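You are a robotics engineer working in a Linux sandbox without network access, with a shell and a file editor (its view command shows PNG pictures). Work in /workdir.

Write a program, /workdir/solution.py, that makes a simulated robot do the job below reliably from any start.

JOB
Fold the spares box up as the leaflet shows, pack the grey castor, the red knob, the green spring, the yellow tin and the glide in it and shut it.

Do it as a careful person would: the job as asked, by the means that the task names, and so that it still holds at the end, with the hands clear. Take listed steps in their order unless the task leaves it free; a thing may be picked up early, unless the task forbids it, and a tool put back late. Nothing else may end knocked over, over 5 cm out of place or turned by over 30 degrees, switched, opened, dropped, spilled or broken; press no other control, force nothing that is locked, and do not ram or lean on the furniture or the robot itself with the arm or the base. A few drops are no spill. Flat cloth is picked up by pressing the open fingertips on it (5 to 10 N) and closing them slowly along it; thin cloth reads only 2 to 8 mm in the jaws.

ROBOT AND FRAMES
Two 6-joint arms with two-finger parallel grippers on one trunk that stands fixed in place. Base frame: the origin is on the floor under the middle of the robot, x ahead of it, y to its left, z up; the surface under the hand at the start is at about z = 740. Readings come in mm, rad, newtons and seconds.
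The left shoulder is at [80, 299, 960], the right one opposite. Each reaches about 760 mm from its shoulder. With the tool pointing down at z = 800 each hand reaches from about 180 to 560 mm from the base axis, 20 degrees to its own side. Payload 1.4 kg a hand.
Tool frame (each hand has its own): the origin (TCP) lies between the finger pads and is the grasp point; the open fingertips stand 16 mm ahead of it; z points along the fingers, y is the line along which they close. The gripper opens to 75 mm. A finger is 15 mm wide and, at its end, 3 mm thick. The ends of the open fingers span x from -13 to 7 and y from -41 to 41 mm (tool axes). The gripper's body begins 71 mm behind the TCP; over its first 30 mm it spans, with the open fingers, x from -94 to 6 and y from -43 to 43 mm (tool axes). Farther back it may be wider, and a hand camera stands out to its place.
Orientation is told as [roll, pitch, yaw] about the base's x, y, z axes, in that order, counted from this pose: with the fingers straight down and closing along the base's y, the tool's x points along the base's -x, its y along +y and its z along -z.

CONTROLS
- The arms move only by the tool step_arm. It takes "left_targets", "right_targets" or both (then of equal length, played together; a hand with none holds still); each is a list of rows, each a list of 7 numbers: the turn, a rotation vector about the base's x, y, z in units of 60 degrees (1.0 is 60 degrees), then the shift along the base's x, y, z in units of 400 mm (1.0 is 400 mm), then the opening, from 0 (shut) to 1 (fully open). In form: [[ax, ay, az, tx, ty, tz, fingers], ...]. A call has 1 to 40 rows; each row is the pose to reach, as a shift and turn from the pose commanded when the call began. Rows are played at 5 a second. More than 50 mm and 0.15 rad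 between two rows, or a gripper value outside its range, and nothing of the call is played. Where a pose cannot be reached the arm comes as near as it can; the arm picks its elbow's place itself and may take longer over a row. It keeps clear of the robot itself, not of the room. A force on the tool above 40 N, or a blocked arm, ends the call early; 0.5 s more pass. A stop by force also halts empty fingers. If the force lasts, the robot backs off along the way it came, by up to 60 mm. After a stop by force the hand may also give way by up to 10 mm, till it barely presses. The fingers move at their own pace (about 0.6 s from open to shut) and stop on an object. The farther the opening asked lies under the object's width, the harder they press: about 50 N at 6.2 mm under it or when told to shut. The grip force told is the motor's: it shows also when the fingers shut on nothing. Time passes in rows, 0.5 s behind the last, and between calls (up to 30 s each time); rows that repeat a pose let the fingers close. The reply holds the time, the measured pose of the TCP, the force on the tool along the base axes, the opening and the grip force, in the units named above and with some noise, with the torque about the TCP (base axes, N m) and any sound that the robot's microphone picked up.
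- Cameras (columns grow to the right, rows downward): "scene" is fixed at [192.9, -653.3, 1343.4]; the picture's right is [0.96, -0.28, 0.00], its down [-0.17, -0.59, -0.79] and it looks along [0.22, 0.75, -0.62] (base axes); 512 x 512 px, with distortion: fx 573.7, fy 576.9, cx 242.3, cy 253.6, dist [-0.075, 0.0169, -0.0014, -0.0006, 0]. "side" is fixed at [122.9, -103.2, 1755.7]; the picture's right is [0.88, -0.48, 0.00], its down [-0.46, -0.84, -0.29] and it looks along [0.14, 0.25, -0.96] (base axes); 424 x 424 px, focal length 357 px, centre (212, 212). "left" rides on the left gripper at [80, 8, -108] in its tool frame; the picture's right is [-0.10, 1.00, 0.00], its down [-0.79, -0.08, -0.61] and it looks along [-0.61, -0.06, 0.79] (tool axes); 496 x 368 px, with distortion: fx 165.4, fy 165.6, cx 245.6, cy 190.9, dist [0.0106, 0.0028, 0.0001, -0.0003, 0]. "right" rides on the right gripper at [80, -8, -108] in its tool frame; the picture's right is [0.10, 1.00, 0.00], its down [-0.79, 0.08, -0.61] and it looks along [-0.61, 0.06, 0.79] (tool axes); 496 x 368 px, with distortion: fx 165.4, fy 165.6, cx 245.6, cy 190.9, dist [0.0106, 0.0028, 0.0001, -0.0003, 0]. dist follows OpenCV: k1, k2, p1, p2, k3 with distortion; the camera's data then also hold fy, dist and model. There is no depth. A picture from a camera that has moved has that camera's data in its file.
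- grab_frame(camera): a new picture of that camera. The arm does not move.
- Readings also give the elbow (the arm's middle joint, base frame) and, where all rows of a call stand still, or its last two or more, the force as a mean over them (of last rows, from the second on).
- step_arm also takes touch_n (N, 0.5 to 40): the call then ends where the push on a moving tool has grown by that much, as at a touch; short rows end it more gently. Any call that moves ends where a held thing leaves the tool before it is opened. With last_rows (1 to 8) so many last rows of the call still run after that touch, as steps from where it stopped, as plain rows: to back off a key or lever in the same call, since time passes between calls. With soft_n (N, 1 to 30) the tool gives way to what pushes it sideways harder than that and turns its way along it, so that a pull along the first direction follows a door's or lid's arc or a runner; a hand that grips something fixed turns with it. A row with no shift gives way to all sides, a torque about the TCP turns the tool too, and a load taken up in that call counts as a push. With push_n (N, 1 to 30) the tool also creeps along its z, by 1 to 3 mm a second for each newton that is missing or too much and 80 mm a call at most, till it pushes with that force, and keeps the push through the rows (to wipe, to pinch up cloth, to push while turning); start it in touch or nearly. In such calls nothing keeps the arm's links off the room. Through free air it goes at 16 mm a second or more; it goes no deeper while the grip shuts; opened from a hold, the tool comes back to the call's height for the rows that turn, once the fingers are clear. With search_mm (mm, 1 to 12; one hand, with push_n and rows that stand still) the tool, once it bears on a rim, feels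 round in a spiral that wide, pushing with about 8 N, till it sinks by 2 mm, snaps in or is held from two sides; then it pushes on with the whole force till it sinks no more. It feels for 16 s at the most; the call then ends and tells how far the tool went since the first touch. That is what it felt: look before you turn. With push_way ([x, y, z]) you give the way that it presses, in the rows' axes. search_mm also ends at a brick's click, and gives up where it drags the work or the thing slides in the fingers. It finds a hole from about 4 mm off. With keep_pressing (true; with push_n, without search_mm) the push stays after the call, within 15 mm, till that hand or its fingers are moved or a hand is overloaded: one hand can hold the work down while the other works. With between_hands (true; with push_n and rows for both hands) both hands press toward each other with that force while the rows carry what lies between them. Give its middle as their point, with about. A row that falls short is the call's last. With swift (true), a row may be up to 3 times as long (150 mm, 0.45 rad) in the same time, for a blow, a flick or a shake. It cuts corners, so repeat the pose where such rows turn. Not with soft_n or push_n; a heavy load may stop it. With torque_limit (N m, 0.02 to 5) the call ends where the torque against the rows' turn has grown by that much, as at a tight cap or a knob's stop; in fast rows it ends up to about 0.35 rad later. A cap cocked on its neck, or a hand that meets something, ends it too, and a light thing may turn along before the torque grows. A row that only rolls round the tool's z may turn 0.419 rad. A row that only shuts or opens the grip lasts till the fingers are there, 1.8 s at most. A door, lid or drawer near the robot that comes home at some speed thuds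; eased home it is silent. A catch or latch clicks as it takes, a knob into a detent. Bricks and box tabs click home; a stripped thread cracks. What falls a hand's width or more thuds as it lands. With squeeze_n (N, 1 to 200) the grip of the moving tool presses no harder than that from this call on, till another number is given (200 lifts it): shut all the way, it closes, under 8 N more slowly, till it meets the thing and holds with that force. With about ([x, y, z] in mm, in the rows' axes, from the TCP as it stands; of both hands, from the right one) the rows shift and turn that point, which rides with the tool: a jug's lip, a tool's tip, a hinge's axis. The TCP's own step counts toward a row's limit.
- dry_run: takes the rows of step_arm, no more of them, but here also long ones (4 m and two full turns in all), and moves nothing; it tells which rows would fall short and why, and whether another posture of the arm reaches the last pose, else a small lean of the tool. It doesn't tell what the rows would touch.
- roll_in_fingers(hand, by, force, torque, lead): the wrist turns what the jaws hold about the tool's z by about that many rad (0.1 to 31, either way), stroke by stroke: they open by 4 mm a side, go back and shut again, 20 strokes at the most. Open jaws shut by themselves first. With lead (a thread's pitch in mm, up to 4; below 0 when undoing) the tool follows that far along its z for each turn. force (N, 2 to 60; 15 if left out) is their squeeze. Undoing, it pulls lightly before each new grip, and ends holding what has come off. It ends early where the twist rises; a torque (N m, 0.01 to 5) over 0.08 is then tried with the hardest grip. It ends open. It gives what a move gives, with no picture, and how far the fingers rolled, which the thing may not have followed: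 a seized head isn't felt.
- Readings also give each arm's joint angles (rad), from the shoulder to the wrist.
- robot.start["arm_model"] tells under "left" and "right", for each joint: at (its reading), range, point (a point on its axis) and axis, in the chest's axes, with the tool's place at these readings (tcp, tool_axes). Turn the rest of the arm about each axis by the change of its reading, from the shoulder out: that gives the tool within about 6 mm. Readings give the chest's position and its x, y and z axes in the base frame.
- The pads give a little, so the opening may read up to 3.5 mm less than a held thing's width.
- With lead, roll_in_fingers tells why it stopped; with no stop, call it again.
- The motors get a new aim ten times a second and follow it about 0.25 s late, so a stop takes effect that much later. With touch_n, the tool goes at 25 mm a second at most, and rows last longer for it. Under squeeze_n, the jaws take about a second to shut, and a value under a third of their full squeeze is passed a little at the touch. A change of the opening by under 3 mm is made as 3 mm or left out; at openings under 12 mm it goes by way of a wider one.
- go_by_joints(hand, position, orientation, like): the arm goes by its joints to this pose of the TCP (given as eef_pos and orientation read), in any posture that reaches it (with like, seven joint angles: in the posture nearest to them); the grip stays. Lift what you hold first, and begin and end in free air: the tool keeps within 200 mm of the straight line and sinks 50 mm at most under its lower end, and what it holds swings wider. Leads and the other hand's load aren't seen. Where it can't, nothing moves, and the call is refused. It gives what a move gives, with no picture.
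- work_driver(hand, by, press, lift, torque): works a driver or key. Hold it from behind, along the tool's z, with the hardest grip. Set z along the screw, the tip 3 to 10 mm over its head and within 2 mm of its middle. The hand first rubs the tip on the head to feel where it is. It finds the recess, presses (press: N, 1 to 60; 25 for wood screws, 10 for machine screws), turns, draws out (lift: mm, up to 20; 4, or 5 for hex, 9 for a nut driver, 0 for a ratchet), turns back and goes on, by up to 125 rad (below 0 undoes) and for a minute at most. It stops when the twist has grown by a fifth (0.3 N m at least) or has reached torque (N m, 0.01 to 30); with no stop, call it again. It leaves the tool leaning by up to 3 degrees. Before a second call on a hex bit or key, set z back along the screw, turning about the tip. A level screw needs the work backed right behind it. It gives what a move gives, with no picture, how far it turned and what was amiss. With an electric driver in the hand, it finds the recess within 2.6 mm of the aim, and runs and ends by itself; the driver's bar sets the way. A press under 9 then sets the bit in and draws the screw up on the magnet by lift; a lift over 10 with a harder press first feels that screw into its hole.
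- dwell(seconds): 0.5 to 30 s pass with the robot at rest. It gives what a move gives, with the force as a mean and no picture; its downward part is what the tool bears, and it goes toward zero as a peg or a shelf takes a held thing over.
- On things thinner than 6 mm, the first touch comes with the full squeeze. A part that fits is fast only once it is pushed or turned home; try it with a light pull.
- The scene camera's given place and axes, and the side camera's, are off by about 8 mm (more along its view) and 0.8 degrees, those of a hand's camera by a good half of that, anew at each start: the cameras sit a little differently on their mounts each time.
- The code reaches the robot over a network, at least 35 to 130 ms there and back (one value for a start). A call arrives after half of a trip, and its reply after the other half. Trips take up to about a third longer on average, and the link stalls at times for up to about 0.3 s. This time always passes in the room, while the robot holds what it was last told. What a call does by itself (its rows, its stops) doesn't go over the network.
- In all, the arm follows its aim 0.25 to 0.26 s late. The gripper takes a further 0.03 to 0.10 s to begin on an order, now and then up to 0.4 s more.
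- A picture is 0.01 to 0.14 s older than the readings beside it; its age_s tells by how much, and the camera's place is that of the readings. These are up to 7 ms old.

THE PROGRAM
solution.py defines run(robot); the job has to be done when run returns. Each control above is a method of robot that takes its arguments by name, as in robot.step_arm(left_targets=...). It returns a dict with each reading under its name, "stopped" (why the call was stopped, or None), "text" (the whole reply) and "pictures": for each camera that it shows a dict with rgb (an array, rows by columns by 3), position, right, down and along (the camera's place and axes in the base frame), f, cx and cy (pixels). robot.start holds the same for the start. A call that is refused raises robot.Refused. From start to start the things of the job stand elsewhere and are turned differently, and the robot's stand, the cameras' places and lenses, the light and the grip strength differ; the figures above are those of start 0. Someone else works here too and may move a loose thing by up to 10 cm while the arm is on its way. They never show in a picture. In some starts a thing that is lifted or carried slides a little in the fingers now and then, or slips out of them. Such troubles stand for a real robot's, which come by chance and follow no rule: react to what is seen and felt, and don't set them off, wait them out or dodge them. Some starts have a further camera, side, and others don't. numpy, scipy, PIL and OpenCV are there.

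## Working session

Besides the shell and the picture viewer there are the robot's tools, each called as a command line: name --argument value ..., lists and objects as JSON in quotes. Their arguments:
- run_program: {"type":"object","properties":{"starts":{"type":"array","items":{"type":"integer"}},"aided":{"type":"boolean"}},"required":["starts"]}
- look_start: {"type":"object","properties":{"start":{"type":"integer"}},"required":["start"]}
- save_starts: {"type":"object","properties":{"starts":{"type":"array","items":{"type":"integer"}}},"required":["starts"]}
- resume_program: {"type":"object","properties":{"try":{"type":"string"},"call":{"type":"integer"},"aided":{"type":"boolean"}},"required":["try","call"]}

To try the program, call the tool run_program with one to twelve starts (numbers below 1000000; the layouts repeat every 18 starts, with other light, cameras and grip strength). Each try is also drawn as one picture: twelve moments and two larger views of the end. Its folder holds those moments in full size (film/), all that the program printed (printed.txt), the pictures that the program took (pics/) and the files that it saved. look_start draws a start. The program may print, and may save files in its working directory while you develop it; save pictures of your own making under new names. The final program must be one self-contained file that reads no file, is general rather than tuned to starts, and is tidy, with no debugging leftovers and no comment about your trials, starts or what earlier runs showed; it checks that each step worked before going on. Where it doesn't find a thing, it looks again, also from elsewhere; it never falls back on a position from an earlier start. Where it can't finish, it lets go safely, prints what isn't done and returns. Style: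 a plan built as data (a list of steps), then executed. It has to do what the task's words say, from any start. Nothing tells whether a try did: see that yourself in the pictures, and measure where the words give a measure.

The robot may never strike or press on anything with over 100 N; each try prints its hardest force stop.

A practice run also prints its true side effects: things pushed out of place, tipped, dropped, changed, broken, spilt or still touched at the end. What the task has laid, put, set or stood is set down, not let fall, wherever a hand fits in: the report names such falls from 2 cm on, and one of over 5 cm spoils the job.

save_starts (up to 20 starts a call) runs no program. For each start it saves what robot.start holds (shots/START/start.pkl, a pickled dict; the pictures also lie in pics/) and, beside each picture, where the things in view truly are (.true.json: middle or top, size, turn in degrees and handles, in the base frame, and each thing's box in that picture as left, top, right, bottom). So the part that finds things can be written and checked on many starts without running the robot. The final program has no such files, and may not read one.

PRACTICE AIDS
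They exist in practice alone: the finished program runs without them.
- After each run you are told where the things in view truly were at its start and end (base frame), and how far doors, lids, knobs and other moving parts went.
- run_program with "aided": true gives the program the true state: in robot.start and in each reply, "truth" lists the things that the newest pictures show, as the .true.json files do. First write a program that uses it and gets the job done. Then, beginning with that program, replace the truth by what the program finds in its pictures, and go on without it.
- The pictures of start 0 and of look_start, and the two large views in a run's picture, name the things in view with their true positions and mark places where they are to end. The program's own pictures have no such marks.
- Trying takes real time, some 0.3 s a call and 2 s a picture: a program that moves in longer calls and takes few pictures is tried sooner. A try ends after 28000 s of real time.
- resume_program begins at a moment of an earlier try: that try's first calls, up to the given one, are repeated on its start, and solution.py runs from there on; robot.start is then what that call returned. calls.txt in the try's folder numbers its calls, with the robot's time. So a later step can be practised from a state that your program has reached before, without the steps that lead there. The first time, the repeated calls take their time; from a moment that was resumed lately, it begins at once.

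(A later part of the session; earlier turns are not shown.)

```bash
cd /workdir && cat src/b_arm.py && cat dev/harness.py
```

```text
from a_base import *
# ---------------------------------------------------------------- the arms

DOWN = np.diag([-1.0, 1.0, -1.0])
LOWEST = np.array([-2.583, -1.536, 0.38, -1.536, 0.035, -2.059])
HIGHEST = np.array([3.019, 2.059, 3.054, 1.536, 3.107, 2.059])
STIFFNESS = np.array([75, 72, 75, 21, 18, 15.0])      # N m / rad of the servos
DRAG = np.array([3.5, 10, 7, 5, 6, 6]) * 1e-3         # rad by which friction makes a joint trail
FLEX = np.array([1, 1.2, 0.5, 5, 7, 3]) * 1e-3        # rad / N m that the encoders do not see
PLAY = np.array([2.6, 0.6, 0, 0, 1, 0.7]) * 1e-3      # rad of backlash
LINK_WEIGHTS = np.array([0, 1.4, 1, 0.45, 0.4, 0.75]) * 9.81
TIP = np.array([0, 0, 16.0])
OPEN = 75.0


def chain(side, q):
    """Points on the six joint axes, the axes, and the tool's pose. side: 1 left, -1 right."""
    q = np.moveaxis(q, -1, 0)
    A0 = spin(2, q[0])
    A1 = A0 @ spin(1, q[1])
    A2 = A1 @ spin(1, q[2] - np.pi / 2)
    A3 = A2 @ spin(1, q[3] - np.pi / 2)
    A4 = A3 @ spin(0, np.pi / 2 - q[4])
    A5 = A4 @ spin(2, -q[5])
    steps = [0 * A0[..., 0] + [60, -300, 960], A0 @ [20, 0, 0], A1 @ [0, 0, 264], A2 @ [245, 0, 60],
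             A3 @ [0, 0, -74], 0 * A0[..., 0], A5 @ [-44, 0, -166.3]]
    mirror = np.array([1, -side, 1])
    points = np.cumsum(np.stack(steps, -2), -2) * mirror
    axes = np.stack([A0[..., 2], A0[..., 1], A0[..., 1], A0[..., 1], -A3[..., 0], -A4[..., 2]], -2)
    R = A5 @ DOWN * np.outer(mirror, mirror)
    return points[..., :6, :], axes * mirror * -side, rigid(R, points[..., 6, :])


def joints_of(side, T):
    """Joint angles for tool pose(s); beyond its reach the elbow comes out over-stretched."""
    mirror = np.array([1, -side, 1])
    M = T[..., :3, :3] * np.outer(mirror, mirror) @ DOWN
    wrist = T[..., :3, 3] * mirror + M @ [44, 0, 166.3] - [60, -300, 960]
    q0 = np.arctan2(wrist[..., 1], wrist[..., 0])
    N = spin(2, -q0) @ M
    pitch = np.arctan2(N[..., 0, 2], N[..., 2, 2])
    out = np.hypot(wrist[..., 0], wrist[..., 1]) - 20 + 74 * np.sin(pitch)
    up = wrist[..., 2] + 74 * np.cos(pitch)
    upper, fore = 264.0, np.hypot(245, 60)
    cosine = (out ** 2 + up ** 2 - upper ** 2 - fore ** 2) / (2 * upper * fore)
    bend = np.arccos(np.clip(cosine, -1, 1))
    q1 = np.arctan2(out, up) - np.arctan2(fore * np.sin(bend), upper + fore * np.cos(bend))
    q2 = bend + np.arctan2(60, 245) - np.maximum(cosine - 1, 0)
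    return np.stack([q0, q1, q2, pitch - q1 - q2 + np.pi, np.arccos(np.clip(-N[..., 1, 2], -1, 1)),
                     -np.arctan2(N[..., 1, 0], N[..., 1, 1])], -1)


def joint_room(q):
    return np.minimum(q - LOWEST, HIGHEST - q).min(-1)


def hand(yaw, lean_x=0.0, lean_y=0.0):
    """Tool orientation: fingers down, turned by yaw, then their tips swung towards +x and +y."""
    return spin(1, -rad(lean_x)) @ spin(0, rad(lean_y)) @ spin(2, rad(yaw)) @ DOWN


def place(R, point, at=TIP):
    """The tool pose with orientation R that has the tool's point `at` at `point`."""
    return rigid(R, np.asarray(point, float) - times(R, at))


class Arm:
    """Turns true poses and wanted forces into rows for a soft arm with calibration errors.

    The calibration holds six joint offsets, the camera's mount and the pose of the arm's foot.
    """

    def __init__(self, name, reply, calibration):
        self.name, self.side = name, 1 if name == 'left' else -1
        self.calibration = calibration
        self.heading = np.zeros(6)
        self.at, self.load, self.bulk = TIP, None, 0.0
        self.home = place(hand(15 * self.side), [290, 400 * self.side, 930])
        self.read(reply)
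        self.opening = OPEN
        self.restart()

    def read(self, reply):
        R = Rotation.from_euler('xyz', reply[self.name + '_orientation']).as_matrix() @ DOWN
        self.told = rigid(R, reply[self.name + '_eef_pos'])
        self.force = np.array(reply[self.name + '_force'], float)
        self.width = float(reply[self.name + '_width'])

    def restart(self):
        """Take the measured pose as the commanded one."""
        self.rows, self.push = [], np.zeros(6)
        self.aim = self.last_row = self.told
        self.plan = self.pose()
        self.q = self.joints(self.plan)

    def foot(self, calibration):
        centre = np.array([60, 300 * self.side, 960.0])
        R = turn(calibration[15:18])
        return rigid(R, centre + calibration[12:15] - R @ centre)

    def joints(self, T):
        return joints_of(self.side, inverse(self.foot(self.calibration)) @ T)

    def yielding(self, q, push, at):
        """What the joints give unseen under weight and push, and the torques of the push."""
        P, Z, T = chain(self.side, q)
        lever = apply(T, at)[..., None, :] - P
        torque = np.sum(np.cross(Z, lever) * push[..., None, :3] + Z * push[..., None, 3:], -1) * 1e-3
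        centres = (P + P[..., [0, 2, 3, 4, 4, 5], :]) / 2
        centres[..., 5, :] += 70 * Z[..., 5, :]
        carried = np.triu(np.ones((6, 6))) * LINK_WEIGHTS
        moment = carried @ centres - P * carried.sum(1)[:, None]
        weight = (moment[..., 0] * Z[..., 1] - moment[..., 1] * Z[..., 0]) * 1e-3
        return FLEX * (weight - torque) - PLAY * np.clip(self.heading + torque / 0.3, -1, 1), torque

    def aim_joints(self, q, push, at):
        give, torque = self.yielding(q, push, at)
        return q - self.calibration[:6] - give + torque / STIFFNESS

    def softness(self, T, at=TIP):
        """The matrix of how far (mm / N) a point of the tool gives way."""
        P, Z, tool = chain(self.side, self.joints(T))
        speed = np.cross(Z, apply(tool, at)[..., None, :] - P)
        return np.swapaxes(speed, -1, -2) @ (speed / STIFFNESS[:, None]) * 1e-3

    def firmest(self, T, at=TIP):
        """The hardest press downwards that does not take the aim so far off that the arm counts as blocked."""
        return np.minimum(19, 88 / np.linalg.norm(self.softness(T, at)[..., 2], axis=-1))

    def bent_joints(self):
        q = joints_of(self.side, self.told)
        return q + self.yielding(q, self.push, self.at)[0]

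    def pose(self, calibration=None, bent=None):
        """Where the tool truly is."""
        calibration = self.calibration if calibration is None else calibration
        bent = self.bent_joints() if bent is None else bent
        return self.foot(calibration) @ chain(self.side, bent + calibration[:6])[2]

    def add(self, q, push):
        self.heading = np.clip(self.heading + 3 * (q - self.q) / DRAG, -1, 1)
        aim = self.aim_joints(q, push, self.at) + DRAG * self.heading
        if joint_room(aim) < -0.03:
            raise Trouble(f'the {self.name} arm cannot reach')
        T = chain(self.side, aim)[2]
        distance, angle = gap(self.last_row, T)
        n = int(max(distance / 48, angle / 0.145)) + 1
        self.rows += [(blend(self.last_row, T, k / n), self.opening) for k in range(1, n + 1)]
        self.last_row, self.q = T, q

    def go(self, T, push=(), opening=None, at=None, step=30.0):
        """Queue a straight move of the tool's point `at`, ending with this force and torque there."""
        push = np.r_[push, np.zeros(6 - len(push))]
        self.opening = self.opening if opening is None else opening
        self.at = self.at if at is None else at
        point = rigid(p=self.at)
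        distance, angle = gap(self.plan @ point, T @ point)
        n = int(max(distance / step, angle / 0.12, np.linalg.norm((push - self.push)[:3]) / 4.5)) + 1
        for u in np.arange(1, n + 1) / n:
            pose = blend(self.plan @ point, T @ point, u) @ inverse(point)
            self.add(self.joints(pose), self.push + u * (push - self.push))
        self.plan, self.push = T, push
        return self

    def swing(self, path):
        """Queue a free move through these joint angles."""
        self.push = np.zeros(6)
        for q in path:
            self.add(q, self.push)
        self.plan = self.foot(self.calibration) @ chain(self.side, self.q)[2]
        return self

    def wait(self, rows=1, opening=None):
        self.opening = self.opening if opening is None else opening
        self.rows += [(self.last_row, self.opening)] * rows
        return self

    def rise(self, height):
        return self.go(self.plan).go(shift(0, 0, height) @ self.plan)


def beads(a, b, n):
    return np.linspace(a, b, n)


def finger_beads():
    """Spheres (x, y, z, radius) that fill one shut finger, from its tip up."""
    rows = []
    for depth, n in ((2, 2), (11, 3), (23, 4), (38, 5), (56, 5), (74, 5)):
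        taper = np.interp(np.linspace(0, 1, n), [0, 0.35, 1], [0.3 if depth > 30 else 0.12, 0.28, 0.12])
        radius = (3.5 + depth * taper) / 2
        x = np.linspace(7 - radius[0], -8 - 1.08 * depth + radius[-1], n)
        rows.append(np.c_[x, radius, np.full(n, 16 - depth), radius])
    return np.vstack(rows)


FINGER = finger_beads()
BODY = np.vstack([beads((-10, -29, -86, 23), (-76, -26, -86, 23), 3), beads((-10, 29, -86, 23), (-76, 26, -86, 23), 3),
                  beads((-44, 0, -115, 33), (-44, 0, -175, 33), 3), beads((10, 0, -125, 14), (86, 0, -116, 20), 4)])
TIP_BEADS = np.flatnonzero(np.tile(FINGER[:, 2] > 0, 2))
PAD_BEADS = np.flatnonzero(np.tile(FINGER[:, 2] > -45, 2))
RADII = np.r_[FINGER[:, 3], FINGER[:, 3], BODY[:, 3], [36] * 2, [38] * 5, [42, 48, 52], [50, 46, 44, 44]]


def arm_beads(side, q, opening):
    """Centres of the spheres (RADII) that fill fingers, hand, wrist and arm."""
    P, Z, T = chain(side, q)
    finger = FINGER[:, :3] + vec(0, np.asarray(opening)[..., None] / 2, 0)
    tool = np.concatenate([finger, finger * [1, -1, 1], np.broadcast_to(BODY[:, :3], finger.shape[:-2] + (len(BODY), 3))], -2)
    shoulder, elbow, fore, wrist = (P[..., k:k + 1, :] for k in (1, 2, 3, 4))
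    forward = Z[..., 4:5, :] * side
    return np.concatenate([tool @ np.swapaxes(T[..., :3, :3], -1, -2) + T[..., None, :3, 3],
                           wrist + forward * [[45], [70]], wrist + (fore - wrist) * [[0.55], [1]],
                           fore + (elbow - fore) * np.linspace(0.15, 1, 6)[:, None],
                           elbow + (shoulder - elbow) * np.linspace(0.18, 0.72, 4)[:, None]], -2)
import sys; sys.path.insert(0,'/workdir/src')
import pickle,glob,time,os,traceback
from h_job import *
np.set_printoptions(precision=1,suppress=True,linewidth=160)
def draw(lens,frames,scale=2):
    im=cv2.resize(np.clip(lens.image[...,::-1],0,255).astype('u1'),None,fx=scale,fy=scale,interpolation=cv2.INTER_CUBIC)
    P=edge_points(frames);P=P[P[:,2]>20];P=P[cast(frames,P/P[:,2:])>P[:,2]-1]
    for u in (lens.pixels(P) if len(P) else []): cv2.circle(im,tuple(np.clip(np.round((u+.5)*scale-.5),-9999,9999).astype(int)),1,(255,0,0),-1)
    return im
SHORT=lambda k:k[11:].replace('left ','L').replace('right ','R').replace(' wall','').replace('wall ','').replace('lid ','').replace('front ear','fe').replace('back ear','be')
I=lambda v:np.round(v).astype(int)
yaw_of=lambda T:np.degrees(np.arctan2(T[1,0],T[0,0]))
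class DevMixin:
    calls=0;truth={};verbose=True;now=0;echo=False;quiet=False;watch=None;seen={}
    def log(s,*a):
        if s.quiet: return
        t=' '.join(map(str,(s.calls,*a)))
        if s.echo: print(t)
        if s.echo!='only':
            with open('log.txt','a') as f: f.write(t+'\n')
    def call(s,control,**kw):
        r=getattr(s.robot,control)(**kw);s.calls+=1
        if 'truth' in r and control=='grab_frame':
            s.truth=dict(s.truth,**{t['name']:t for t in r['truth']})
        if control!='grab_frame':
            s.truth={}
            extra=[l for l in r['text'].split('\n') if l and not l.startswith(('time_s','left_','right_','chest','left joints allow','right joints allow','stops so far'))]
            if extra or r['stopped']: s.log('!!',str(r['stopped'])[:90],*([str(extra)[:230]] if not r['stopped'] else [(a,I(r[a+'_force']),np.round(r[a+'_joint angles'],2).tolist()) for a in ('left','right') if a in r['stopped']]))
            s.now=r['time_s']
        return r
    def picture(s,arm):
        lens=super().picture(arm);lens.n=s.calls;return lens
    def fit(s,lenses):
        x0=s.belief.x.copy();see=Belief.see_card;sh=[]
        def spy(b,l): sh.append(see(b,l));return sh[-1]
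        Belief.see_card=spy
        try: ok=super().fit(lenses)
        finally: Belief.see_card=see
        for lens in lenses:
            V=inverse(lens.pose)@s.belief.box()
            cv2.imwrite(f'v{lens.n:03d}.jpg',draw(lens,{k:V@T for k,T in panel_frames(s.belief.folds()).items()}))
        s.log('  fit',ok,[l.n for l in lenses],['%.2f'%v for v in sh],'d',(s.belief.x-x0)[:3]*[1,1,57.3]);return ok
    def chosen(s,stroke,hold=None,arms=None):
        t=time.time();c,ch=s.choose(stroke,hold,arms)
        s.log('choose',stroke.moves.__qualname__.split('.')[1],round(c,2),*((ch[0].name,ch[1],ch[2]) if ch else ()),f'{time.time()-t:.1f}s')
        if ch is None: raise Trouble('no room for the hands')
        return ch
    def plan_carry(s,name,*a):
        t=time.time();c=super().plan_carry(name,*a);s.log('plan_carry',name,c[0].name,c[1],len(c[2].options),f'{time.time()-t:.1f}s');return c
    def route(s,arm,goal,opening):
        t=time.time();r=super().route(arm,goal,opening);t=time.time()-t
        if t>2.5 or r is None or getattr(s,'routes',0): s.log('route',arm.name,r and [(len(l),*I(chain(arm.side,l[-1])[2][:3,3]).tolist()) for l in r],f'{t:.1f}s')
        return r
    def drive(s,*a,**k):
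        n=s.calls;r=super().drive(*a,**k);s.log('  drive',round(a[3][0]),'->',round(r),'of',round(a[3][-1]),s.calls-n,'calls');return r
    def telling_views(s,arm,creases):
        t=time.time();r=super().telling_views(arm,creases);T=inverse(s.belief.box())@r[0];s.log('  view',arm.name,len(r),I(T[:3,3]),round(yaw_of(T@rigid(DOWN))),f'{time.time()-t:.1f}s');return r
    def effort(s,strokes,goal,without=()):
        c=super().effort(strokes,goal,without);s.efforts.append('%.0f,%.0f,%.0f:%.1f%s'%(*goal*[1,1,57.3],c,'*'*len(without)));return c
    def make_room(s,strokes,easy):
        s.efforts=[];t=time.time()
        try: super().make_room(strokes,easy)
        finally: s.log('room',len(s.efforts),*(s.efforts if len(s.efforts)<7 else s.efforts[:3]+s.efforts[-3:]),f'{time.time()-t:.0f}s')
    def slide(s,way):
        s.log('slide',*[I(w*[1,1,57.3]) for w in way]);super().slide(way)
    def set_aside(s,name,*a):
        s.log('aside',name);super().set_aside(name,*a)
    def sight(s,arm,name):
        d=super().sight(arm,name);s.log('  sight',name,'%.1f'%d,s.spare_error(name));return d
    def spare_error(s,name):
        t=s.truth.get(name+' wheels' if 'castor' in name else name);b=s.truth.get('spares box');p=s.spares[name].pose
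        if p is None: return 'none'
        o=f'{I(p[:2,3])}/{yaw_of(p):.0f}'
        if t: o+=f" true {I(t['centre'])}"
        if name in s.truth: o+=f"/{(s.truth[name]['yaw']+90):.0f} tilt {s.truth[name]['tilt']}"
        return o
    def inspect(s,guesses=()):
        try: return super().inspect(guesses)
        finally: s.log('B',s.believed());s.log('T',s.true('scene',*['side']*('side' in s.robot.start['pictures'])) if s.aided else '')
    def check_load(s,arm,name):
        s.log('  load',arm.width);super().check_load(arm,name)
    @property
    def aided(s): return 'truth' in s.robot.start
    def true(s,*cams):
        for c in cams*s.aided: s.call('grab_frame',camera=c)
        T=dict(s.truth);b=T.get('spares box',{})
        for side in ('left','right'):
            e=T.get(f'spares box {side} front ear',T.get(f'spares box {side} back ear'))
            if b and e and f'spares box {side} side' not in T:
                p=spin(2,-rad(b['yaw']))@(np.array(e['centre'])-b['centre'])
                if abs(e['now'])<5: T[f'spares box {side} side~']={'now':np.degrees(np.arctan2(p[2],abs(p[0])-96.6))}
        return ' '.join(map(str,[*I(b.get('centre',[0,0])[:2]),b.get('yaw'),*(['tilt',b['tilt']] if b.get('tilt') else []),*[f"{SHORT(k)}={t['now']:.0f}" for k,t in sorted(T.items()) if k.startswith('spares') and 'now' in t and abs(t['now'])>=.8]]))
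    def believed(s):
        x=s.belief.x;return f'{x[0]:.0f} {x[1]:.0f} {np.degrees(x[2]):.1f} '+' '.join(sorted(f"{SHORT('spares box '+k)}={v:.0f}" for k,v in s.belief.folds().items() if abs(v)>1.8))
    def note(s,what,arm):
        B=s.belief.box()
        s.log(what,I(apply(inverse(B)@arm.pose(),arm.at)),'plan',I(apply(inverse(B)@arm.plan,arm.at)),'w%.1f'%arm.width,I(B[:3,:3].T@arm.push[:3]),'F',I(-B[:3,:3].T@arm.force),s.true(arm.name) if s.watch else '')
    def save(s):
        d={k:v for k,v in s.__dict__.items() if k!='robot'};pickle.dump(d,open(f'state{s.calls}.pkl','wb'))
    @classmethod
    def resume(cls,robot,run,call):
        s=cls.__new__(cls);s.__dict__=pickle.load(open(glob.glob(f'/workdir/runs/{run}*/state{call}.pkl')[0],'rb'));s.robot=robot;return s
    def work(s,first=None,last=99,tries=7):
        for k in range(getattr(s,'step',0) if first is None else first,min(last+1,len(PLAN))):
            step=PLAN[k];s.step=k;s.save();s.log('=====',k,step.what,'t=%.0f'%s.now)
            for _ in range(tries):
                try:
                    if getattr(s,step.action.__name__)(*step.arguments): break
                except Trouble as e:
                    s.log('TROUBLE',str(e)[:70],[f'{x.name}:{x.lineno}' for x in traceback.extract_tb(e.__traceback__)][1:6])
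                    try: s.recover()
                    except Trouble as e: s.log('TROUBLE again',e,[f'{x.name}:{x.lineno}' for x in traceback.extract_tb(e.__traceback__)][1:6])
            else:
                s.log('FAILED');print('failed at',k,step.what);break
            if k==0:
                for n in s.spares: s.log(n,s.spare_error(n))
        s.step=k+1;s.save();s.let_go();s.log('END',s.true('scene'))
class Dev(DevMixin,Job): pass
class Fake:
    """offline robot: goes where it is told"""
    class Refused(Exception): pass
    def __init__(s):
        s.start={'pictures':pickle.load(open('/workdir/shots/0/start.pkl','rb'))['pictures']}
        for n,side in (('left',1),('right',-1)):
            s.start.update({n+'_orientation':[0,0,0],n+'_eef_pos':[300,320*side,946],n+'_force':[0,0,0],n+'_width':75})
class Trace:
    """plays a few moves at a time and logs both hands"""
    every=1;tracing=False;cam='scene'
    def follow(s,arm,moves,holder=None):
        if not s.tracing: return super().follow(arm,moves,holder)
        for k in range(0,len(moves),s.every):
            super().follow(arm,moves[k:k+s.every],holder);s.play(**getattr(s,'opts',{}))
            B=s.belief.box();tip=lambda a:apply(inverse(B)@a.pose(),a.at);bead=lambda a:apply(a.foot(a.calibration),arm_beads(a.side,a.bent_joints()+a.calibration[:6],a.width))
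            m=moves[k:k+s.every][-1];o=s.other(arm)
            s.log([round(v) for v in m.folds.values()],I(tip(arm)),I(tip(arm)-apply(inverse(B)@arm.plan,arm.at)),'w%.0f'%arm.width,'F',I(-B[:3,:3].T@arm.force),I(B[:3,:3].T@arm.push[:3]),*(('H',I(tip(o)),I(-B[:3,:3].T@o.force),'g%.0f'%arm_gap(bead(arm),bead(o)[None])[0]) if o.push.any() else ()),s.true(s.cam if s.cam else arm.name).replace('.0',''))
class TDev(Trace,Dev): pass
def brief(f):
    def g(robot):
        try: f(robot)
        except Exception as e:
            print('EXC',repr(e)[:200],[f'{x.name}:{x.lineno}' for x in traceback.extract_tb(e.__traceback__)][1:9])
    return g
```

```bash
cd /workdir && cat src/c_sight.py
```

```text
from b_arm import *
# ---------------------------------------------------------------- seeing the card

MOUNT = {'left': rigid(turn([-0.4967, -0.5469, 1.6024]), [79.8, 7.7, -107.7]),
         'right': rigid(turn([-0.5342, -0.4843, 1.4156]), [79.8, -7.7, -107.7])}
OPEN_TIPS = np.array([[6, -40, 16.5], [6, 40, 16.5]])


class Lens:
    """A picture with its camera model."""

    def __init__(self, picture, gains, arm):
        self.arm, self.bent, self.hidden = arm, None, None
        self.image = (picture['rgb'] * gains).astype(np.float32)
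        self.size = np.array(self.image.shape[1::-1])
        self.focal = np.array([picture['f'], picture.get('fy', picture['f'])])
        self.centre = np.array([picture['cx'], picture['cy']])
        self.dist = np.array(picture.get('dist', np.zeros(5)), float)
        U, _, V = np.linalg.svd(np.c_[picture['right'], picture['down'], picture['along']])
        self.pose = rigid(U @ V, picture['position'])

    def warp(self, n):
        x, y = n[..., 0], n[..., 1]
        r = np.minimum(x * x + y * y, 6.0)
        k1, k2, p1, p2, k3 = self.dist
        gain = 1 + r * (k1 + r * (k2 + r * k3))
        return np.stack([x * gain + 2 * p1 * x * y + p2 * (r + 2 * x * x),
                         y * gain + p1 * (r + 2 * y * y) + 2 * p2 * x * y], -1)

    def pixels(self, points):
        return self.warp(points[..., :2] / np.maximum(points[..., 2:], 1.0)) * self.focal + self.centre

    def rays(self, pixels):
        n = warped = (np.asarray(pixels, float) - self.centre) / self.focal
        for _ in range(5):
            n = n + warped - self.warp(n)
        return vec(n[..., 0], n[..., 1], 1)

    def shows(self, points, border=6):
        pixels = self.pixels(points)
        inside = (pixels > border).all(-1) & (pixels < self.size - 1 - border).all(-1)
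        return (points[..., 2] > 25) & inside & (sample(self.hidden, pixels) < 0.01)

    def hide(self, centres, radii, solid):
        """Mark the part of the picture that these spheres and this convex solid cover."""
        pixels = np.stack(np.meshgrid(*[np.arange(1.5, n, 4) for n in self.size]), -1)
        rays, centres = self.rays(pixels).reshape(-1, 3), apply(inverse(self.pose), centres)
        distance = np.linalg.norm(centres, axis=1)
        radii, apart = radii + 2 + 0.03 * distance, distance > radii + 32
        covered = rays @ centres[apart].T > np.outer(np.linalg.norm(rays, axis=1), np.sqrt((distance ** 2 - radii ** 2)[apart]))
        covered = covered.any(1) | (hit(moved(solid, inverse(self.pose)), rays) < np.inf)
        self.hidden = cv2.resize(np.float32(covered.reshape(pixels.shape[:2])), tuple(self.size))


def white_balance(picture):
    """Gains that take out a hand camera's colour cast, judged by the gripper's grey body."""
    grey = picture['rgb'][290:360, 200:300].mean((0, 1))
    return np.array([1.035, 1.02, 0.965]) * grey.mean() / grey


def sample(image, pixels):
    flat = pixels.astype(np.float32).reshape(len(pixels), -1, 2)
    values = cv2.remap(image, flat[..., 0], flat[..., 1], cv2.INTER_LINEAR, borderMode=cv2.BORDER_REPLICATE)
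    return values.reshape(pixels.shape[:-1] + image.shape[2:])


def warmth(rgb):
    return (rgb[..., 0] - rgb[..., 2]) / (rgb[..., 0] + rgb[..., 2] + 10)


def hit(planes, rays):
    """Depth at which rays from the origin enter a convex solid."""
    slope = planes[:, :3] @ rays.T
    t = planes[:, 3:] / np.where(abs(slope) < 1e-9, 1e-9, slope)
    enter, leave = np.where(slope < 0, t, -np.inf).max(0), np.where(slope >= 0, t, np.inf).min(0)
    return np.where((enter < leave) & (enter > 0), enter, np.inf)


def cast(frames, rays):
    """Depth of the first panel on each ray; frames map the panels to the camera."""
    return np.min([hit(moved(PANELS[name].planes, T), rays) for name, T in frames.items()], 0)


EDGE_POINTS = np.vstack([panel.edge_points for panel in PANELS.values()])
EDGE_OWNER = np.repeat(np.arange(len(PANELS)), [len(panel.edge_points) for panel in PANELS.values()])


def edge_points(frames, index=slice(None), ahead=0.0):
    T = np.array(list(frames.values()))[EDGE_OWNER[index]]
    return apply(T, EDGE_POINTS[index, :3] + ahead * EDGE_POINTS[index, 3:])


def silhouette(lens, frames, every=1):
    """The edge points on the card's outline in a picture: their numbers, pixels and outward normals."""
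    points = edge_points(frames)
    pixels = lens.pixels(points)
    along = lens.pixels(edge_points(frames, ahead=1.0)) - pixels
    length = np.hypot(*along.T)
    index = np.flatnonzero(lens.shows(points) & (length * points[:, 2] / lens.focal[0] > 0.25))[::every]
    pixels, normals = pixels[index], along[index, ::-1] * [1, -1] / length[index, None]
    card = np.array([cast(frames, lens.rays(pixels + normals * k)) < np.inf for k in (-5, -2.5, -0.15, 0.15, 2.5, 5)])
    outward, inward = card[:3].all(0) & ~card[3:].any(0), card[3:].all(0) & ~card[:3].any(0)
    normals[inward] *= -1
    keep = outward | inward
    return index[keep], pixels[keep], normals[keep]


def find_edges(image, pixels, normals, span):
    """How far along each normal the card ends against the table, and whether it was seen to."""
    span = span[:, None]
    reach = np.ceil(span.max())
    k = np.arange(-reach - 3, reach + 4.0)
    lines = pixels[:, None] + normals[:, None] * k[:, None]
    colour = np.mean([sample(image, lines + normals[:, None, ::-1] * [-j, j]) for j in (-1.2, 0, 1.2)], 0)
    u = colour[..., 0] - colour[..., 2]
    fall = (u[:, :-4] + 1.5 * u[:, 1:-3] - 1.5 * u[:, 3:-1] - u[:, 4:]) / 2.5
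    inner, outer, here, k = colour[:, :-6], colour[:, 6:], fall[:, 1:-1], k[3:-3]
    good = ((here >= fall[:, :-2]) & (here > fall[:, 2:]) & (here > 12) & (abs(k) <= span) & (warmth(inner) > 0.09)
            & (warmth(outer) < np.minimum(warmth(inner) - 0.12, 0.08)))
    score = good * np.minimum(here, 45) * np.exp(-0.7 * (k / span) ** 2)
    best = score.argmax(1)
    a, b, c = (fall[np.arange(len(pixels)), best + j] for j in range(3))
    return k[best] + np.clip(0.5 * (a - c) / np.minimum(a - 2 * b + c, -1e-6), -0.5, 0.5), score.max(1) > 0


def find_fingertip(grey, pixel, r=14):
    """The pixel of the dark fingertip near this one, if it stands against an even background."""
    u, v = pixel.astype(int)
    patch = grey[v - r:v + r + 8, u - r:u + r + 1]
    light, dark = np.median(patch[:r // 2]), np.percentile(patch[-8:], 15)
    if light < 1.5 * dark + 10:
        return None
    count, labels = cv2.connectedComponents((patch < (light + dark) / 2).astype(np.uint8))
    finger = (labels == np.bincount(labels[-1], minlength=count)[1:].argmax() + 1).astype(np.uint8)
    top = np.flatnonzero(finger.any(1))[0]
    near = cv2.dilate(finger, np.ones((5, 5)))
    ring = (cv2.dilate(near, np.ones((5, 5))) > near)[:top + 8]
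    core = cv2.erode(finger, np.ones((3, 3)))[top + 4:top + 9] > 0
    if not 4 < top < len(patch) - 9 or not core.any():
        return None
    around = patch[:top + 8][ring]
    light = np.median(around)
    if around.std() > 0.08 * light:
        return None
    cover = np.clip((light - patch) / (light - np.median(patch[top + 4:top + 9][core])), 0, 1) * near
    widths = cover.sum(1)
    row = np.interp(2.0, np.maximum.accumulate(widths[:top + 6]), np.arange(top + 6))
    middles = cover @ np.arange(2 * r + 1) / np.maximum(widths, 1e-6)
    return np.array([u - r + np.interp(row + np.arange(2, 6), np.arange(len(patch)), middles).mean(), v - r + row])


def slopes(function, x, index):
    """Jacobian of a function with respect to some entries of x."""
    value = function(x)
    J = np.zeros((len(value), len(x)))
    for i in index:
        J[:, i] = (function(x + 1e-5 * (np.arange(len(x)) == i)) - value) / 1e-5
    return J


class Belief:
    """Kalman filter for the box's place, its creases, both arms' calibration and one picture's jitter."""

    PLACE = np.arange(3)
    FOLDS = np.arange(3, 3 + len(CREASES))
    ARM = {'left': FOLDS[-1] + 1 + np.arange(18), 'right': FOLDS[-1] + 19 + np.arange(18)}
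    JITTER = FOLDS[-1] + 37 + np.arange(6)

    def __init__(self):
        self.x = np.zeros(self.JITTER[-1] + 1)
        self.P = np.eye(len(self.x)) * 0.2 ** 2
        for index in self.ARM.values():
            self.expect(index, [0, -0.011, 0.012] + [0] * 11 + [-2, 0, -0.014, 0],
                        [0.01, 0.012, 0.015, 0.035, 0.03, 0.05, 4, 4, 5] + [0.008] * 3 + [5, 5, 5, 0.008, 0.008, 0.003])

    def box(self, x=None):
        return flat_pose(*(self.x if x is None else x)[self.PLACE])

    def folds(self, x=None):
        return dict(zip(CREASES, (self.x if x is None else x)[self.FOLDS]))

    def expect(self, index, value, deviation):
        self.x[index] = value
        self.P[index, :] = self.P[:, index] = 0
        self.P[index, index] = np.square(deviation)

    def expect_folds(self, folds, deviation):
        self.expect(self.FOLDS[[CREASES.index(name) for name in folds]], list(folds.values()), deviation)

    def loosen(self, mm):
        self.P[self.PLACE, self.PLACE] += np.square([mm, mm, mm / 150])

    def camera(self, lens, x):
        arm, calibration = lens.arm, x[self.ARM[lens.arm.name]]
        return arm.pose(calibration, lens.bent) @ MOUNT[arm.name] @ nudge(calibration[6:12]) @ nudge(x[self.JITTER])

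    def see_fingertips(self, lens):
        index = self.ARM[lens.arm.name][6:12]
        for tip in OPEN_TIPS:
            def pixel(x):
                return lens.pixels(apply(inverse(MOUNT[lens.arm.name] @ nudge(x[index])), tip))

            seen = find_fingertip(lens.image.mean(2), pixel(0 * self.x))
            if seen is None:
                continue
            J, error = slopes(pixel, self.x, index), seen - pixel(self.x)
            S = J @ self.P @ J.T + 0.25 * np.eye(2)
            if error @ np.linalg.solve(S, error) < 14:
                gain = self.P @ J.T @ np.linalg.inv(S)
                self.x, self.P = self.x + gain @ error, self.P - gain @ S @ gain.T

    def see_card(self, lens):
        """Fit the card's outline to a picture; returns the share of the outline that was found."""
        self.expect(self.JITTER, 0, [0.7] * 3 + [0.002] * 3)
        x, C, W, share = self.x.copy(), self.P, np.linalg.inv(self.P), np.nan

        def view(x):
            return inverse(self.camera(lens, x)) @ self.box(x)

        for round_ in range(7):
            V, frames = view(x), panel_frames(self.folds(x))
            index, pixels, normals = silhouette(lens, {name: V @ T for name, T in frames.items()})
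            if len(index) < 8:
                break

            def across(V, points):
                return np.sum(lens.pixels(apply(V, points)) * normals, 1)

            points = edge_points(frames, index)
            J = (slopes(lambda x: across(view(x), points), x, np.r_[self.PLACE, self.ARM[lens.arm.name], self.JITTER])
                 + slopes(lambda x: across(V, edge_points(panel_frames(self.folds(x)), index)), x, self.FOLDS))
            doubt = np.maximum(np.sum(J @ self.P * J, 1) * 0.36 ** round_, np.sum(J @ C * J, 1))
            span = np.clip(2.5 * np.sqrt(doubt), 3, 28)
            offset, found = find_edges(lens.image, pixels, normals, span)
            J, offset, span, change = J[found], offset[found], span[found], np.zeros(len(x))
            for k in (2, 3, 5):
                scale = np.maximum(span / k, 0.6)
                weight = 0.2 / scale ** 2 / (1 + ((offset - J @ change) / scale) ** 2) ** 1.5
                H = W + J.T @ (J * weight[:, None])
                change = np.linalg.solve(H, J.T @ (weight * offset) - W @ (x - self.x))
            x, C = x + change, np.linalg.inv(H)
            tolerance = np.maximum(1.2, 1.8 * lens.focal[0] / apply(V, points[found])[:, 2])
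            share = np.sum(abs(offset - J @ change) < tolerance) / len(index)
        self.x, self.P = x, (C + C.T) / 2
        lens.pose = self.camera(lens, x)
        self.x[self.JITTER] = 0
        return share
```

```bash
cd /workdir && cat src/d_plan.py
```

```text
from c_sight import *
# ---------------------------------------------------------------- choosing and making moves

SHELF = np.array([[1, 0, 0, 172], [0, 1, 0, 425], [0, -1, 0, 425], [0, 0, 1, 853], [0, 0, -1, -795.0]])
UNLIMITED = 200


@dataclass
class Move:
    """A waypoint of a stroke. Pose, push and point hold one entry for each option of the stroke."""
    pose: np.ndarray
    opening: float = 0.0
    force: np.ndarray = (0.0, 0.0, 0.0)
    torque: np.ndarray = (0.0, 0.0, 0.0)
    at: np.ndarray = (0.0, 0.0, 16.0)
    folds: dict = field(default_factory=dict)   # creases that the stroke has bent by then
    touches: tuple = ()                         # panels or spares that the pads may touch
    box: np.ndarray = None                      # where the stroke has dragged the box by then
    grip: float = 0.0                           # how far under `opening` the jaws are asked to go
    step: float = 30.0
    pause: int = 0
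    cost: np.ndarray = 0.0                      # how little each option is liked

    def push(self):
        return np.concatenate(np.broadcast_arrays(self.force, self.torque), -1).astype(float)


@dataclass
class Stroke:
    """The ways to do one thing: rows of options, and an arm's moves for such rows."""
    options: np.ndarray
    moves: callable
    mismatch: callable = None  # of a hold: how badly each row suits the working hand's option


def penalty(margin):
    return np.where(margin > 0, np.exp(-np.maximum(margin, 0)), np.inf)


def arm_gap(one, many):
    """Least distance of one arm's beads from each set of the other's."""
    one, many = (np.float32(points - [350, 0, 850]) for points in (one, many))
    square = (many * many).sum(-1)[..., None] + (one * one).sum(-1) - 2 * many @ one.T
    return (np.sqrt(np.maximum(square, 0)) - np.float32(RADII[:, None] + RADII)).min((1, 2))


class Hands:
    """Both arms, what is known of the table, and moves that keep clear of it."""

    def __init__(self, robot):
        self.robot, self.belief = robot, Belief()
        self.arms = [Arm(name, robot.start, self.belief.x[Belief.ARM[name]]) for name in ('left', 'right')]
        self.gains = {arm: white_balance(robot.start['pictures'][arm.name]) for arm in self.arms}
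        self.spares, self.packed, self.obstacles = {}, [], []
        self.sights = {arm: Lens(robot.start['pictures'][arm.name], 1, arm) for arm in self.arms}
        for arm, lens in self.sights.items():
            lens.pose = arm.plan @ MOUNT[arm.name]
            lens.hide(self.shapes(arm, arm.q, 0)[0], RADII, SHELF)

    def other(self, arm):
        return self.arms[arm is self.arms[0]]

    def call(self, control, **arguments):
        return getattr(self.robot, control)(**arguments)

    def play(self, **options):
        """Play the queued rows of both arms together."""
        queues = {arm: arm.rows for arm in self.arms if arm.rows}
        for arm in self.arms:
            arm.rows = []
        count, text = max(map(len, queues.values()), default=0), ''
        for first in range(0, count, 40):
            parts = {arm: [rows[min(k, len(rows) - 1)] for k in range(first, min(count, first + 40))]
                     for arm, rows in queues.items()}
            targets = {arm.name + '_targets': [[*rotvec(T[:3, :3] @ arm.aim[:3, :3].T) / rad(60),
                                                *(T[:3, 3] - arm.aim[:3, 3]) / 400, opening / OPEN]
                                               for T, opening in part] for arm, part in parts.items()}
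            try:
                reply = self.call('step_arm', **targets, **options)
            except self.robot.Refused as refusal:
                for arm in parts:
                    arm.restart()
                raise Trouble(f'a move was refused: {refusal}') from None
            for arm in self.arms:
                arm.read(reply)
            for arm, part in parts.items():
                arm.aim = part[-1][0]
            text += reply['text']
            if reply['stopped'] or 'out of reach' in reply['text']:
                for arm in parts:
                    arm.restart()
                raise Trouble(f'a move was cut short: {reply["stopped"] or "out of reach"}')
        return text

    def level(self):
        """Let the arm with fewer queued rows wait for the other."""
        for arm in self.arms:
            arm.wait(max(len(self.other(arm).rows) - len(arm.rows), 0))

    def picture(self, arm):
        lens = Lens(self.call('grab_frame', camera=arm.name)['pictures'][arm.name], self.gains[arm], arm)
        arm.told = lens.pose @ inverse(MOUNT[arm.name])
        lens.bent = arm.bent_joints()
        if arm.width > OPEN - 1:
            self.belief.see_fingertips(lens)
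        lens.pose = self.belief.camera(lens, self.belief.x)
        bodies = [self.shapes(each, each.joints(each.pose()), each.width)[0] for each in self.arms]
        lens.hide(np.vstack(bodies), np.tile(RADII, 2), SHELF + [0, 0, 0, 10])
        return lens

    def fit(self, lenses):
        """Learn from these pictures if they show the card about where it is thought to be; says whether they do."""
        belief = copy.deepcopy(self.belief)
        shares = [share for share in map(belief.see_card, lenses) if share >= 0]
        if shares and np.mean(shares) < 0.5:
            return False
        self.belief = belief
        for arm in self.arms:
            arm.calibration = belief.x[Belief.ARM[arm.name]]
        return True

    def look(self, arm):
        lens = self.picture(arm)
        if not self.fit([lens]):
            raise Trouble('the box is not where it was')
        return lens

    def shapes(self, arm, q, opening, push=np.zeros(6), at=TIP):
        """Beads of the arm as it stands, beads as its controller sees it, and the room left to its joints."""
        aim = arm.aim_joints(q, push, at)
        real = apply(arm.foot(arm.calibration), arm_beads(arm.side, q, opening))
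        return real, arm_beads(arm.side, aim, opening), joint_room(aim)

    def margins(self, shapes, folds={}, touches=(), box=None, bulk=0.0):
        """Clearances, each in units of what is comfortable; `bulk` is how far a load stands out from the fingertips."""
        real, aimed, room = shapes
        tips, pads = np.zeros((2, len(RADII)), np.float32)
        tips[TIP_BEADS] = pads[PAD_BEADS] = 999
        radii = RADII + bulk * (tips > 0)
        card, things = np.full((2,) + real.shape[:-1], 999, np.float32)
        local = np.float32(apply(inverse(self.belief.box() if box is None else box), real))
        for name, frame in panel_frames(self.belief.folds() | folds).items():
            card = np.minimum(card, card_distance(local, name, frame) + pads * (name in touches))
        for name, spare in self.spares.items():
            if spare.pose is not None:
                things = np.minimum(things, spare.distance(real) + pads * (name in touches))
        for planes in self.obstacles:
            things = np.minimum(things, (solid_distance(real, planes) - RADII - 6) / 2 + RADII)
        clearances = [(card - 1, 5), (things - 1, 5), (real[..., 2] - TABLE + tips * (bulk == 0), 3),
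                      (np.minimum(solid_distance(real, SHELF), solid_distance(aimed, SHELF)) - 2, 5)]
        return np.stack([room / 0.06] + [(d - radii).min(-1) / unit for d, unit in clearances], -1)

    def rate(self, arm, moves):
        """The options of a stroke that can be made: their numbers, their costs and their beads at each move."""
        count = max(len(move.pose) for move in moves)
        joints = [np.broadcast_to(arm.joints(move.pose), (count, 6)) for move in moves]
        keep = np.flatnonzero(joint_room(np.array(joints)).min(0) > -0.05)
        cost, shapes = np.zeros((len(keep), 5)), []
        for move, q in zip(moves, joints):
            if not len(keep):
                break
            push, at = np.broadcast_to(move.push(), (count, 6)), np.broadcast_to(move.at, (count, 3))
            shape = self.shapes(arm, q[keep], move.opening, push[keep], at[keep])
            cost = np.maximum(cost, penalty(self.margins(shape, move.folds, move.touches, move.box)))
            good = np.isfinite(cost).all(1)
            keep, cost, shapes = keep[good], cost[good], [s[:, good] for s in shapes + [np.array(shape[:2])]]
        return keep, cost.sum(1) + np.broadcast_to(sum(move.cost for move in moves), count)[keep], np.array(shapes)

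    def choose(self, stroke, hold=None, arms=None):
        """The least cost of a stroke, its arm and option, and the other arm's option for holding meanwhile."""
        best, choice = np.inf, None
        for arm in arms or self.arms:
            moves = stroke.moves(arm, stroke.options)
            keep, cost, shapes = self.rate(arm, moves)
            if not len(keep):
                continue
            if hold is None:
                if cost.min() < best:
                    best, choice = cost.min(), (arm, stroke.options[keep[cost.argmin()]], None)
                continue
            holding = hold.moves(self.other(arm), hold.options)
            holding += [replace(holding[-1], folds=move.folds, cost=0) for move in moves if move.folds]
            held, held_cost, held_shapes = self.rate(self.other(arm), holding)
            for i in np.argsort(cost)[:200 * bool(len(held))]:
                total = cost[i] + held_cost + hold.mismatch(hold.options[held], stroke.options[keep[i]])
                crowding = np.zeros(len(held))
                for shape in shapes[::-1, :, i]:
                    for k in (0, 1):
                        j = np.flatnonzero(total + crowding < best)
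                        crowding[j] = np.maximum(crowding[j], penalty((arm_gap(shape[k], held_shapes[-1, k, j]) - 5) / 8))
                j = np.argmin(total + crowding)
                if total[j] + crowding[j] < best:
                    best, choice = total[j] + crowding[j], (arm, stroke.options[keep[i]], hold.options[held[j]])
        return best, choice

    def clearances(self, arm, q, opening):
        """The margins of an arm in free air, and last its margin from the other arm."""
        other = self.other(arm)
        beside, shapes = self.shapes(other, other.q, other.width, other.push, other.at), self.shapes(arm, q, opening)
        apart = np.minimum(arm_gap(beside[0], shapes[0]), arm_gap(beside[1], shapes[1]))
        return np.c_[self.margins(shapes, bulk=arm.bulk), (apart - (5 if other.push.any() else 25)) / 8]

    def route(self, arm, goal, opening):
        """The legs, in joint angles, of a free way to a pose, or None; the opening changes after the first leg."""
        margins = functools.partial(self.clearances, arm)

        def toll(q, room):
            height = chain(arm.side, q)[2][:, 2, 3] - TABLE
            return 0.1 + np.exp(-np.clip(room / 3, -2, None)).sum(1) + height / 500 * (arm.load is not None)

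        start, end = arm.joints(np.array([arm.plan, goal]))
        first, last = margins(start[None], arm.width)[0], margins(end[None], opening)[0]
        allowed = np.minimum(0, np.minimum(first, np.r_[last[:-1], 0]) - 0.3)
        spread = grid((230, 330, 450), np.array([0, 130, 260, 400]) * arm.side, (830, 900, 970))
        vias = [[arm.home], *[place(T[:3, :3], spread) for T in (arm.plan, goal)],
                *[shift([0, 0, 0, -60], np.array([0, 0, 80, 0]) * arm.side, [45, 110, 30, 30]) @ T for T in (arm.plan, goal)]]
        vias = np.vstack([(start + end) / 2, arm.joints(np.vstack(vias))])
        nodes = np.vstack([start, end, vias[(margins(vias, opening) >= allowed).all(1)]])
        rows = np.ceil(np.max(abs(nodes[:, None] - nodes) / [0.06, 0.07, 0.09, 0.11, 0.11, 0.13], -1) + 1e-6)
        tolls = toll(nodes, margins(nodes, opening))
        cost, legs = rows * np.minimum(tolls[:, None], tolls) + 0.2, {}
        cost[0, 1] = np.inf
        while True:
            before, way = dijkstra(cost, indices=0, return_predecessors=True)[1], [1]
            if before[1] < 0:
                return None
            while way[0]:
                way.insert(0, before[way[0]])
            if all(leg in legs for leg in zip(way, way[1:])):
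                return [legs[leg] for leg in zip(way, way[1:])]
            for i, j in zip(way, way[1:]):
                if (i, j) not in legs:
                    legs[i, j] = q = np.linspace(nodes[i], nodes[j], int(rows[i, j]) + 1)[1:]
                    room = margins(q, opening if i else arm.width)
                    cost[i, j] = toll(q, room).sum() + 0.2 if (room >= allowed).all() else np.inf

    def travel(self, arm, goal, opening=None, ask=True):
        """Queue a move through free air; the other arm makes way if it has to."""
        opening, other = arm.opening if opening is None else opening, self.other(arm)
        legs = self.route(arm, goal, opening)
        if legs is None and ask and not other.push.any():
            self.travel(other, other.home, ask=False)
            self.play()
            legs = self.route(arm, goal, opening)
        if legs is None:
            raise Trouble(f'no free way for the {arm.name} arm')
        arm.swing(legs[0])
        arm.opening = opening
        return arm.swing(np.vstack(legs[1:]))

    def park(self, arm):
        if gap(arm.plan, arm.home)[0] > 25:
            self.travel(arm, arm.home)
            self.play()

    def follow(self, arm, moves, holder=None):
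        """Queue a stroke; the hand that holds the work leans against its sideways push."""
        for move in moves:
            arm.go(move.pose, move.push(), max(move.opening - move.grip, 0), np.array(move.at), move.step)
            arm.wait(move.pause)
            if holder:
                holder.wait(max(0, len(arm.rows) - len(holder.rows) - 1))
                holder.go(holder.plan, np.r_[-0.45 * move.push()[:2], holder.push[2]])
```

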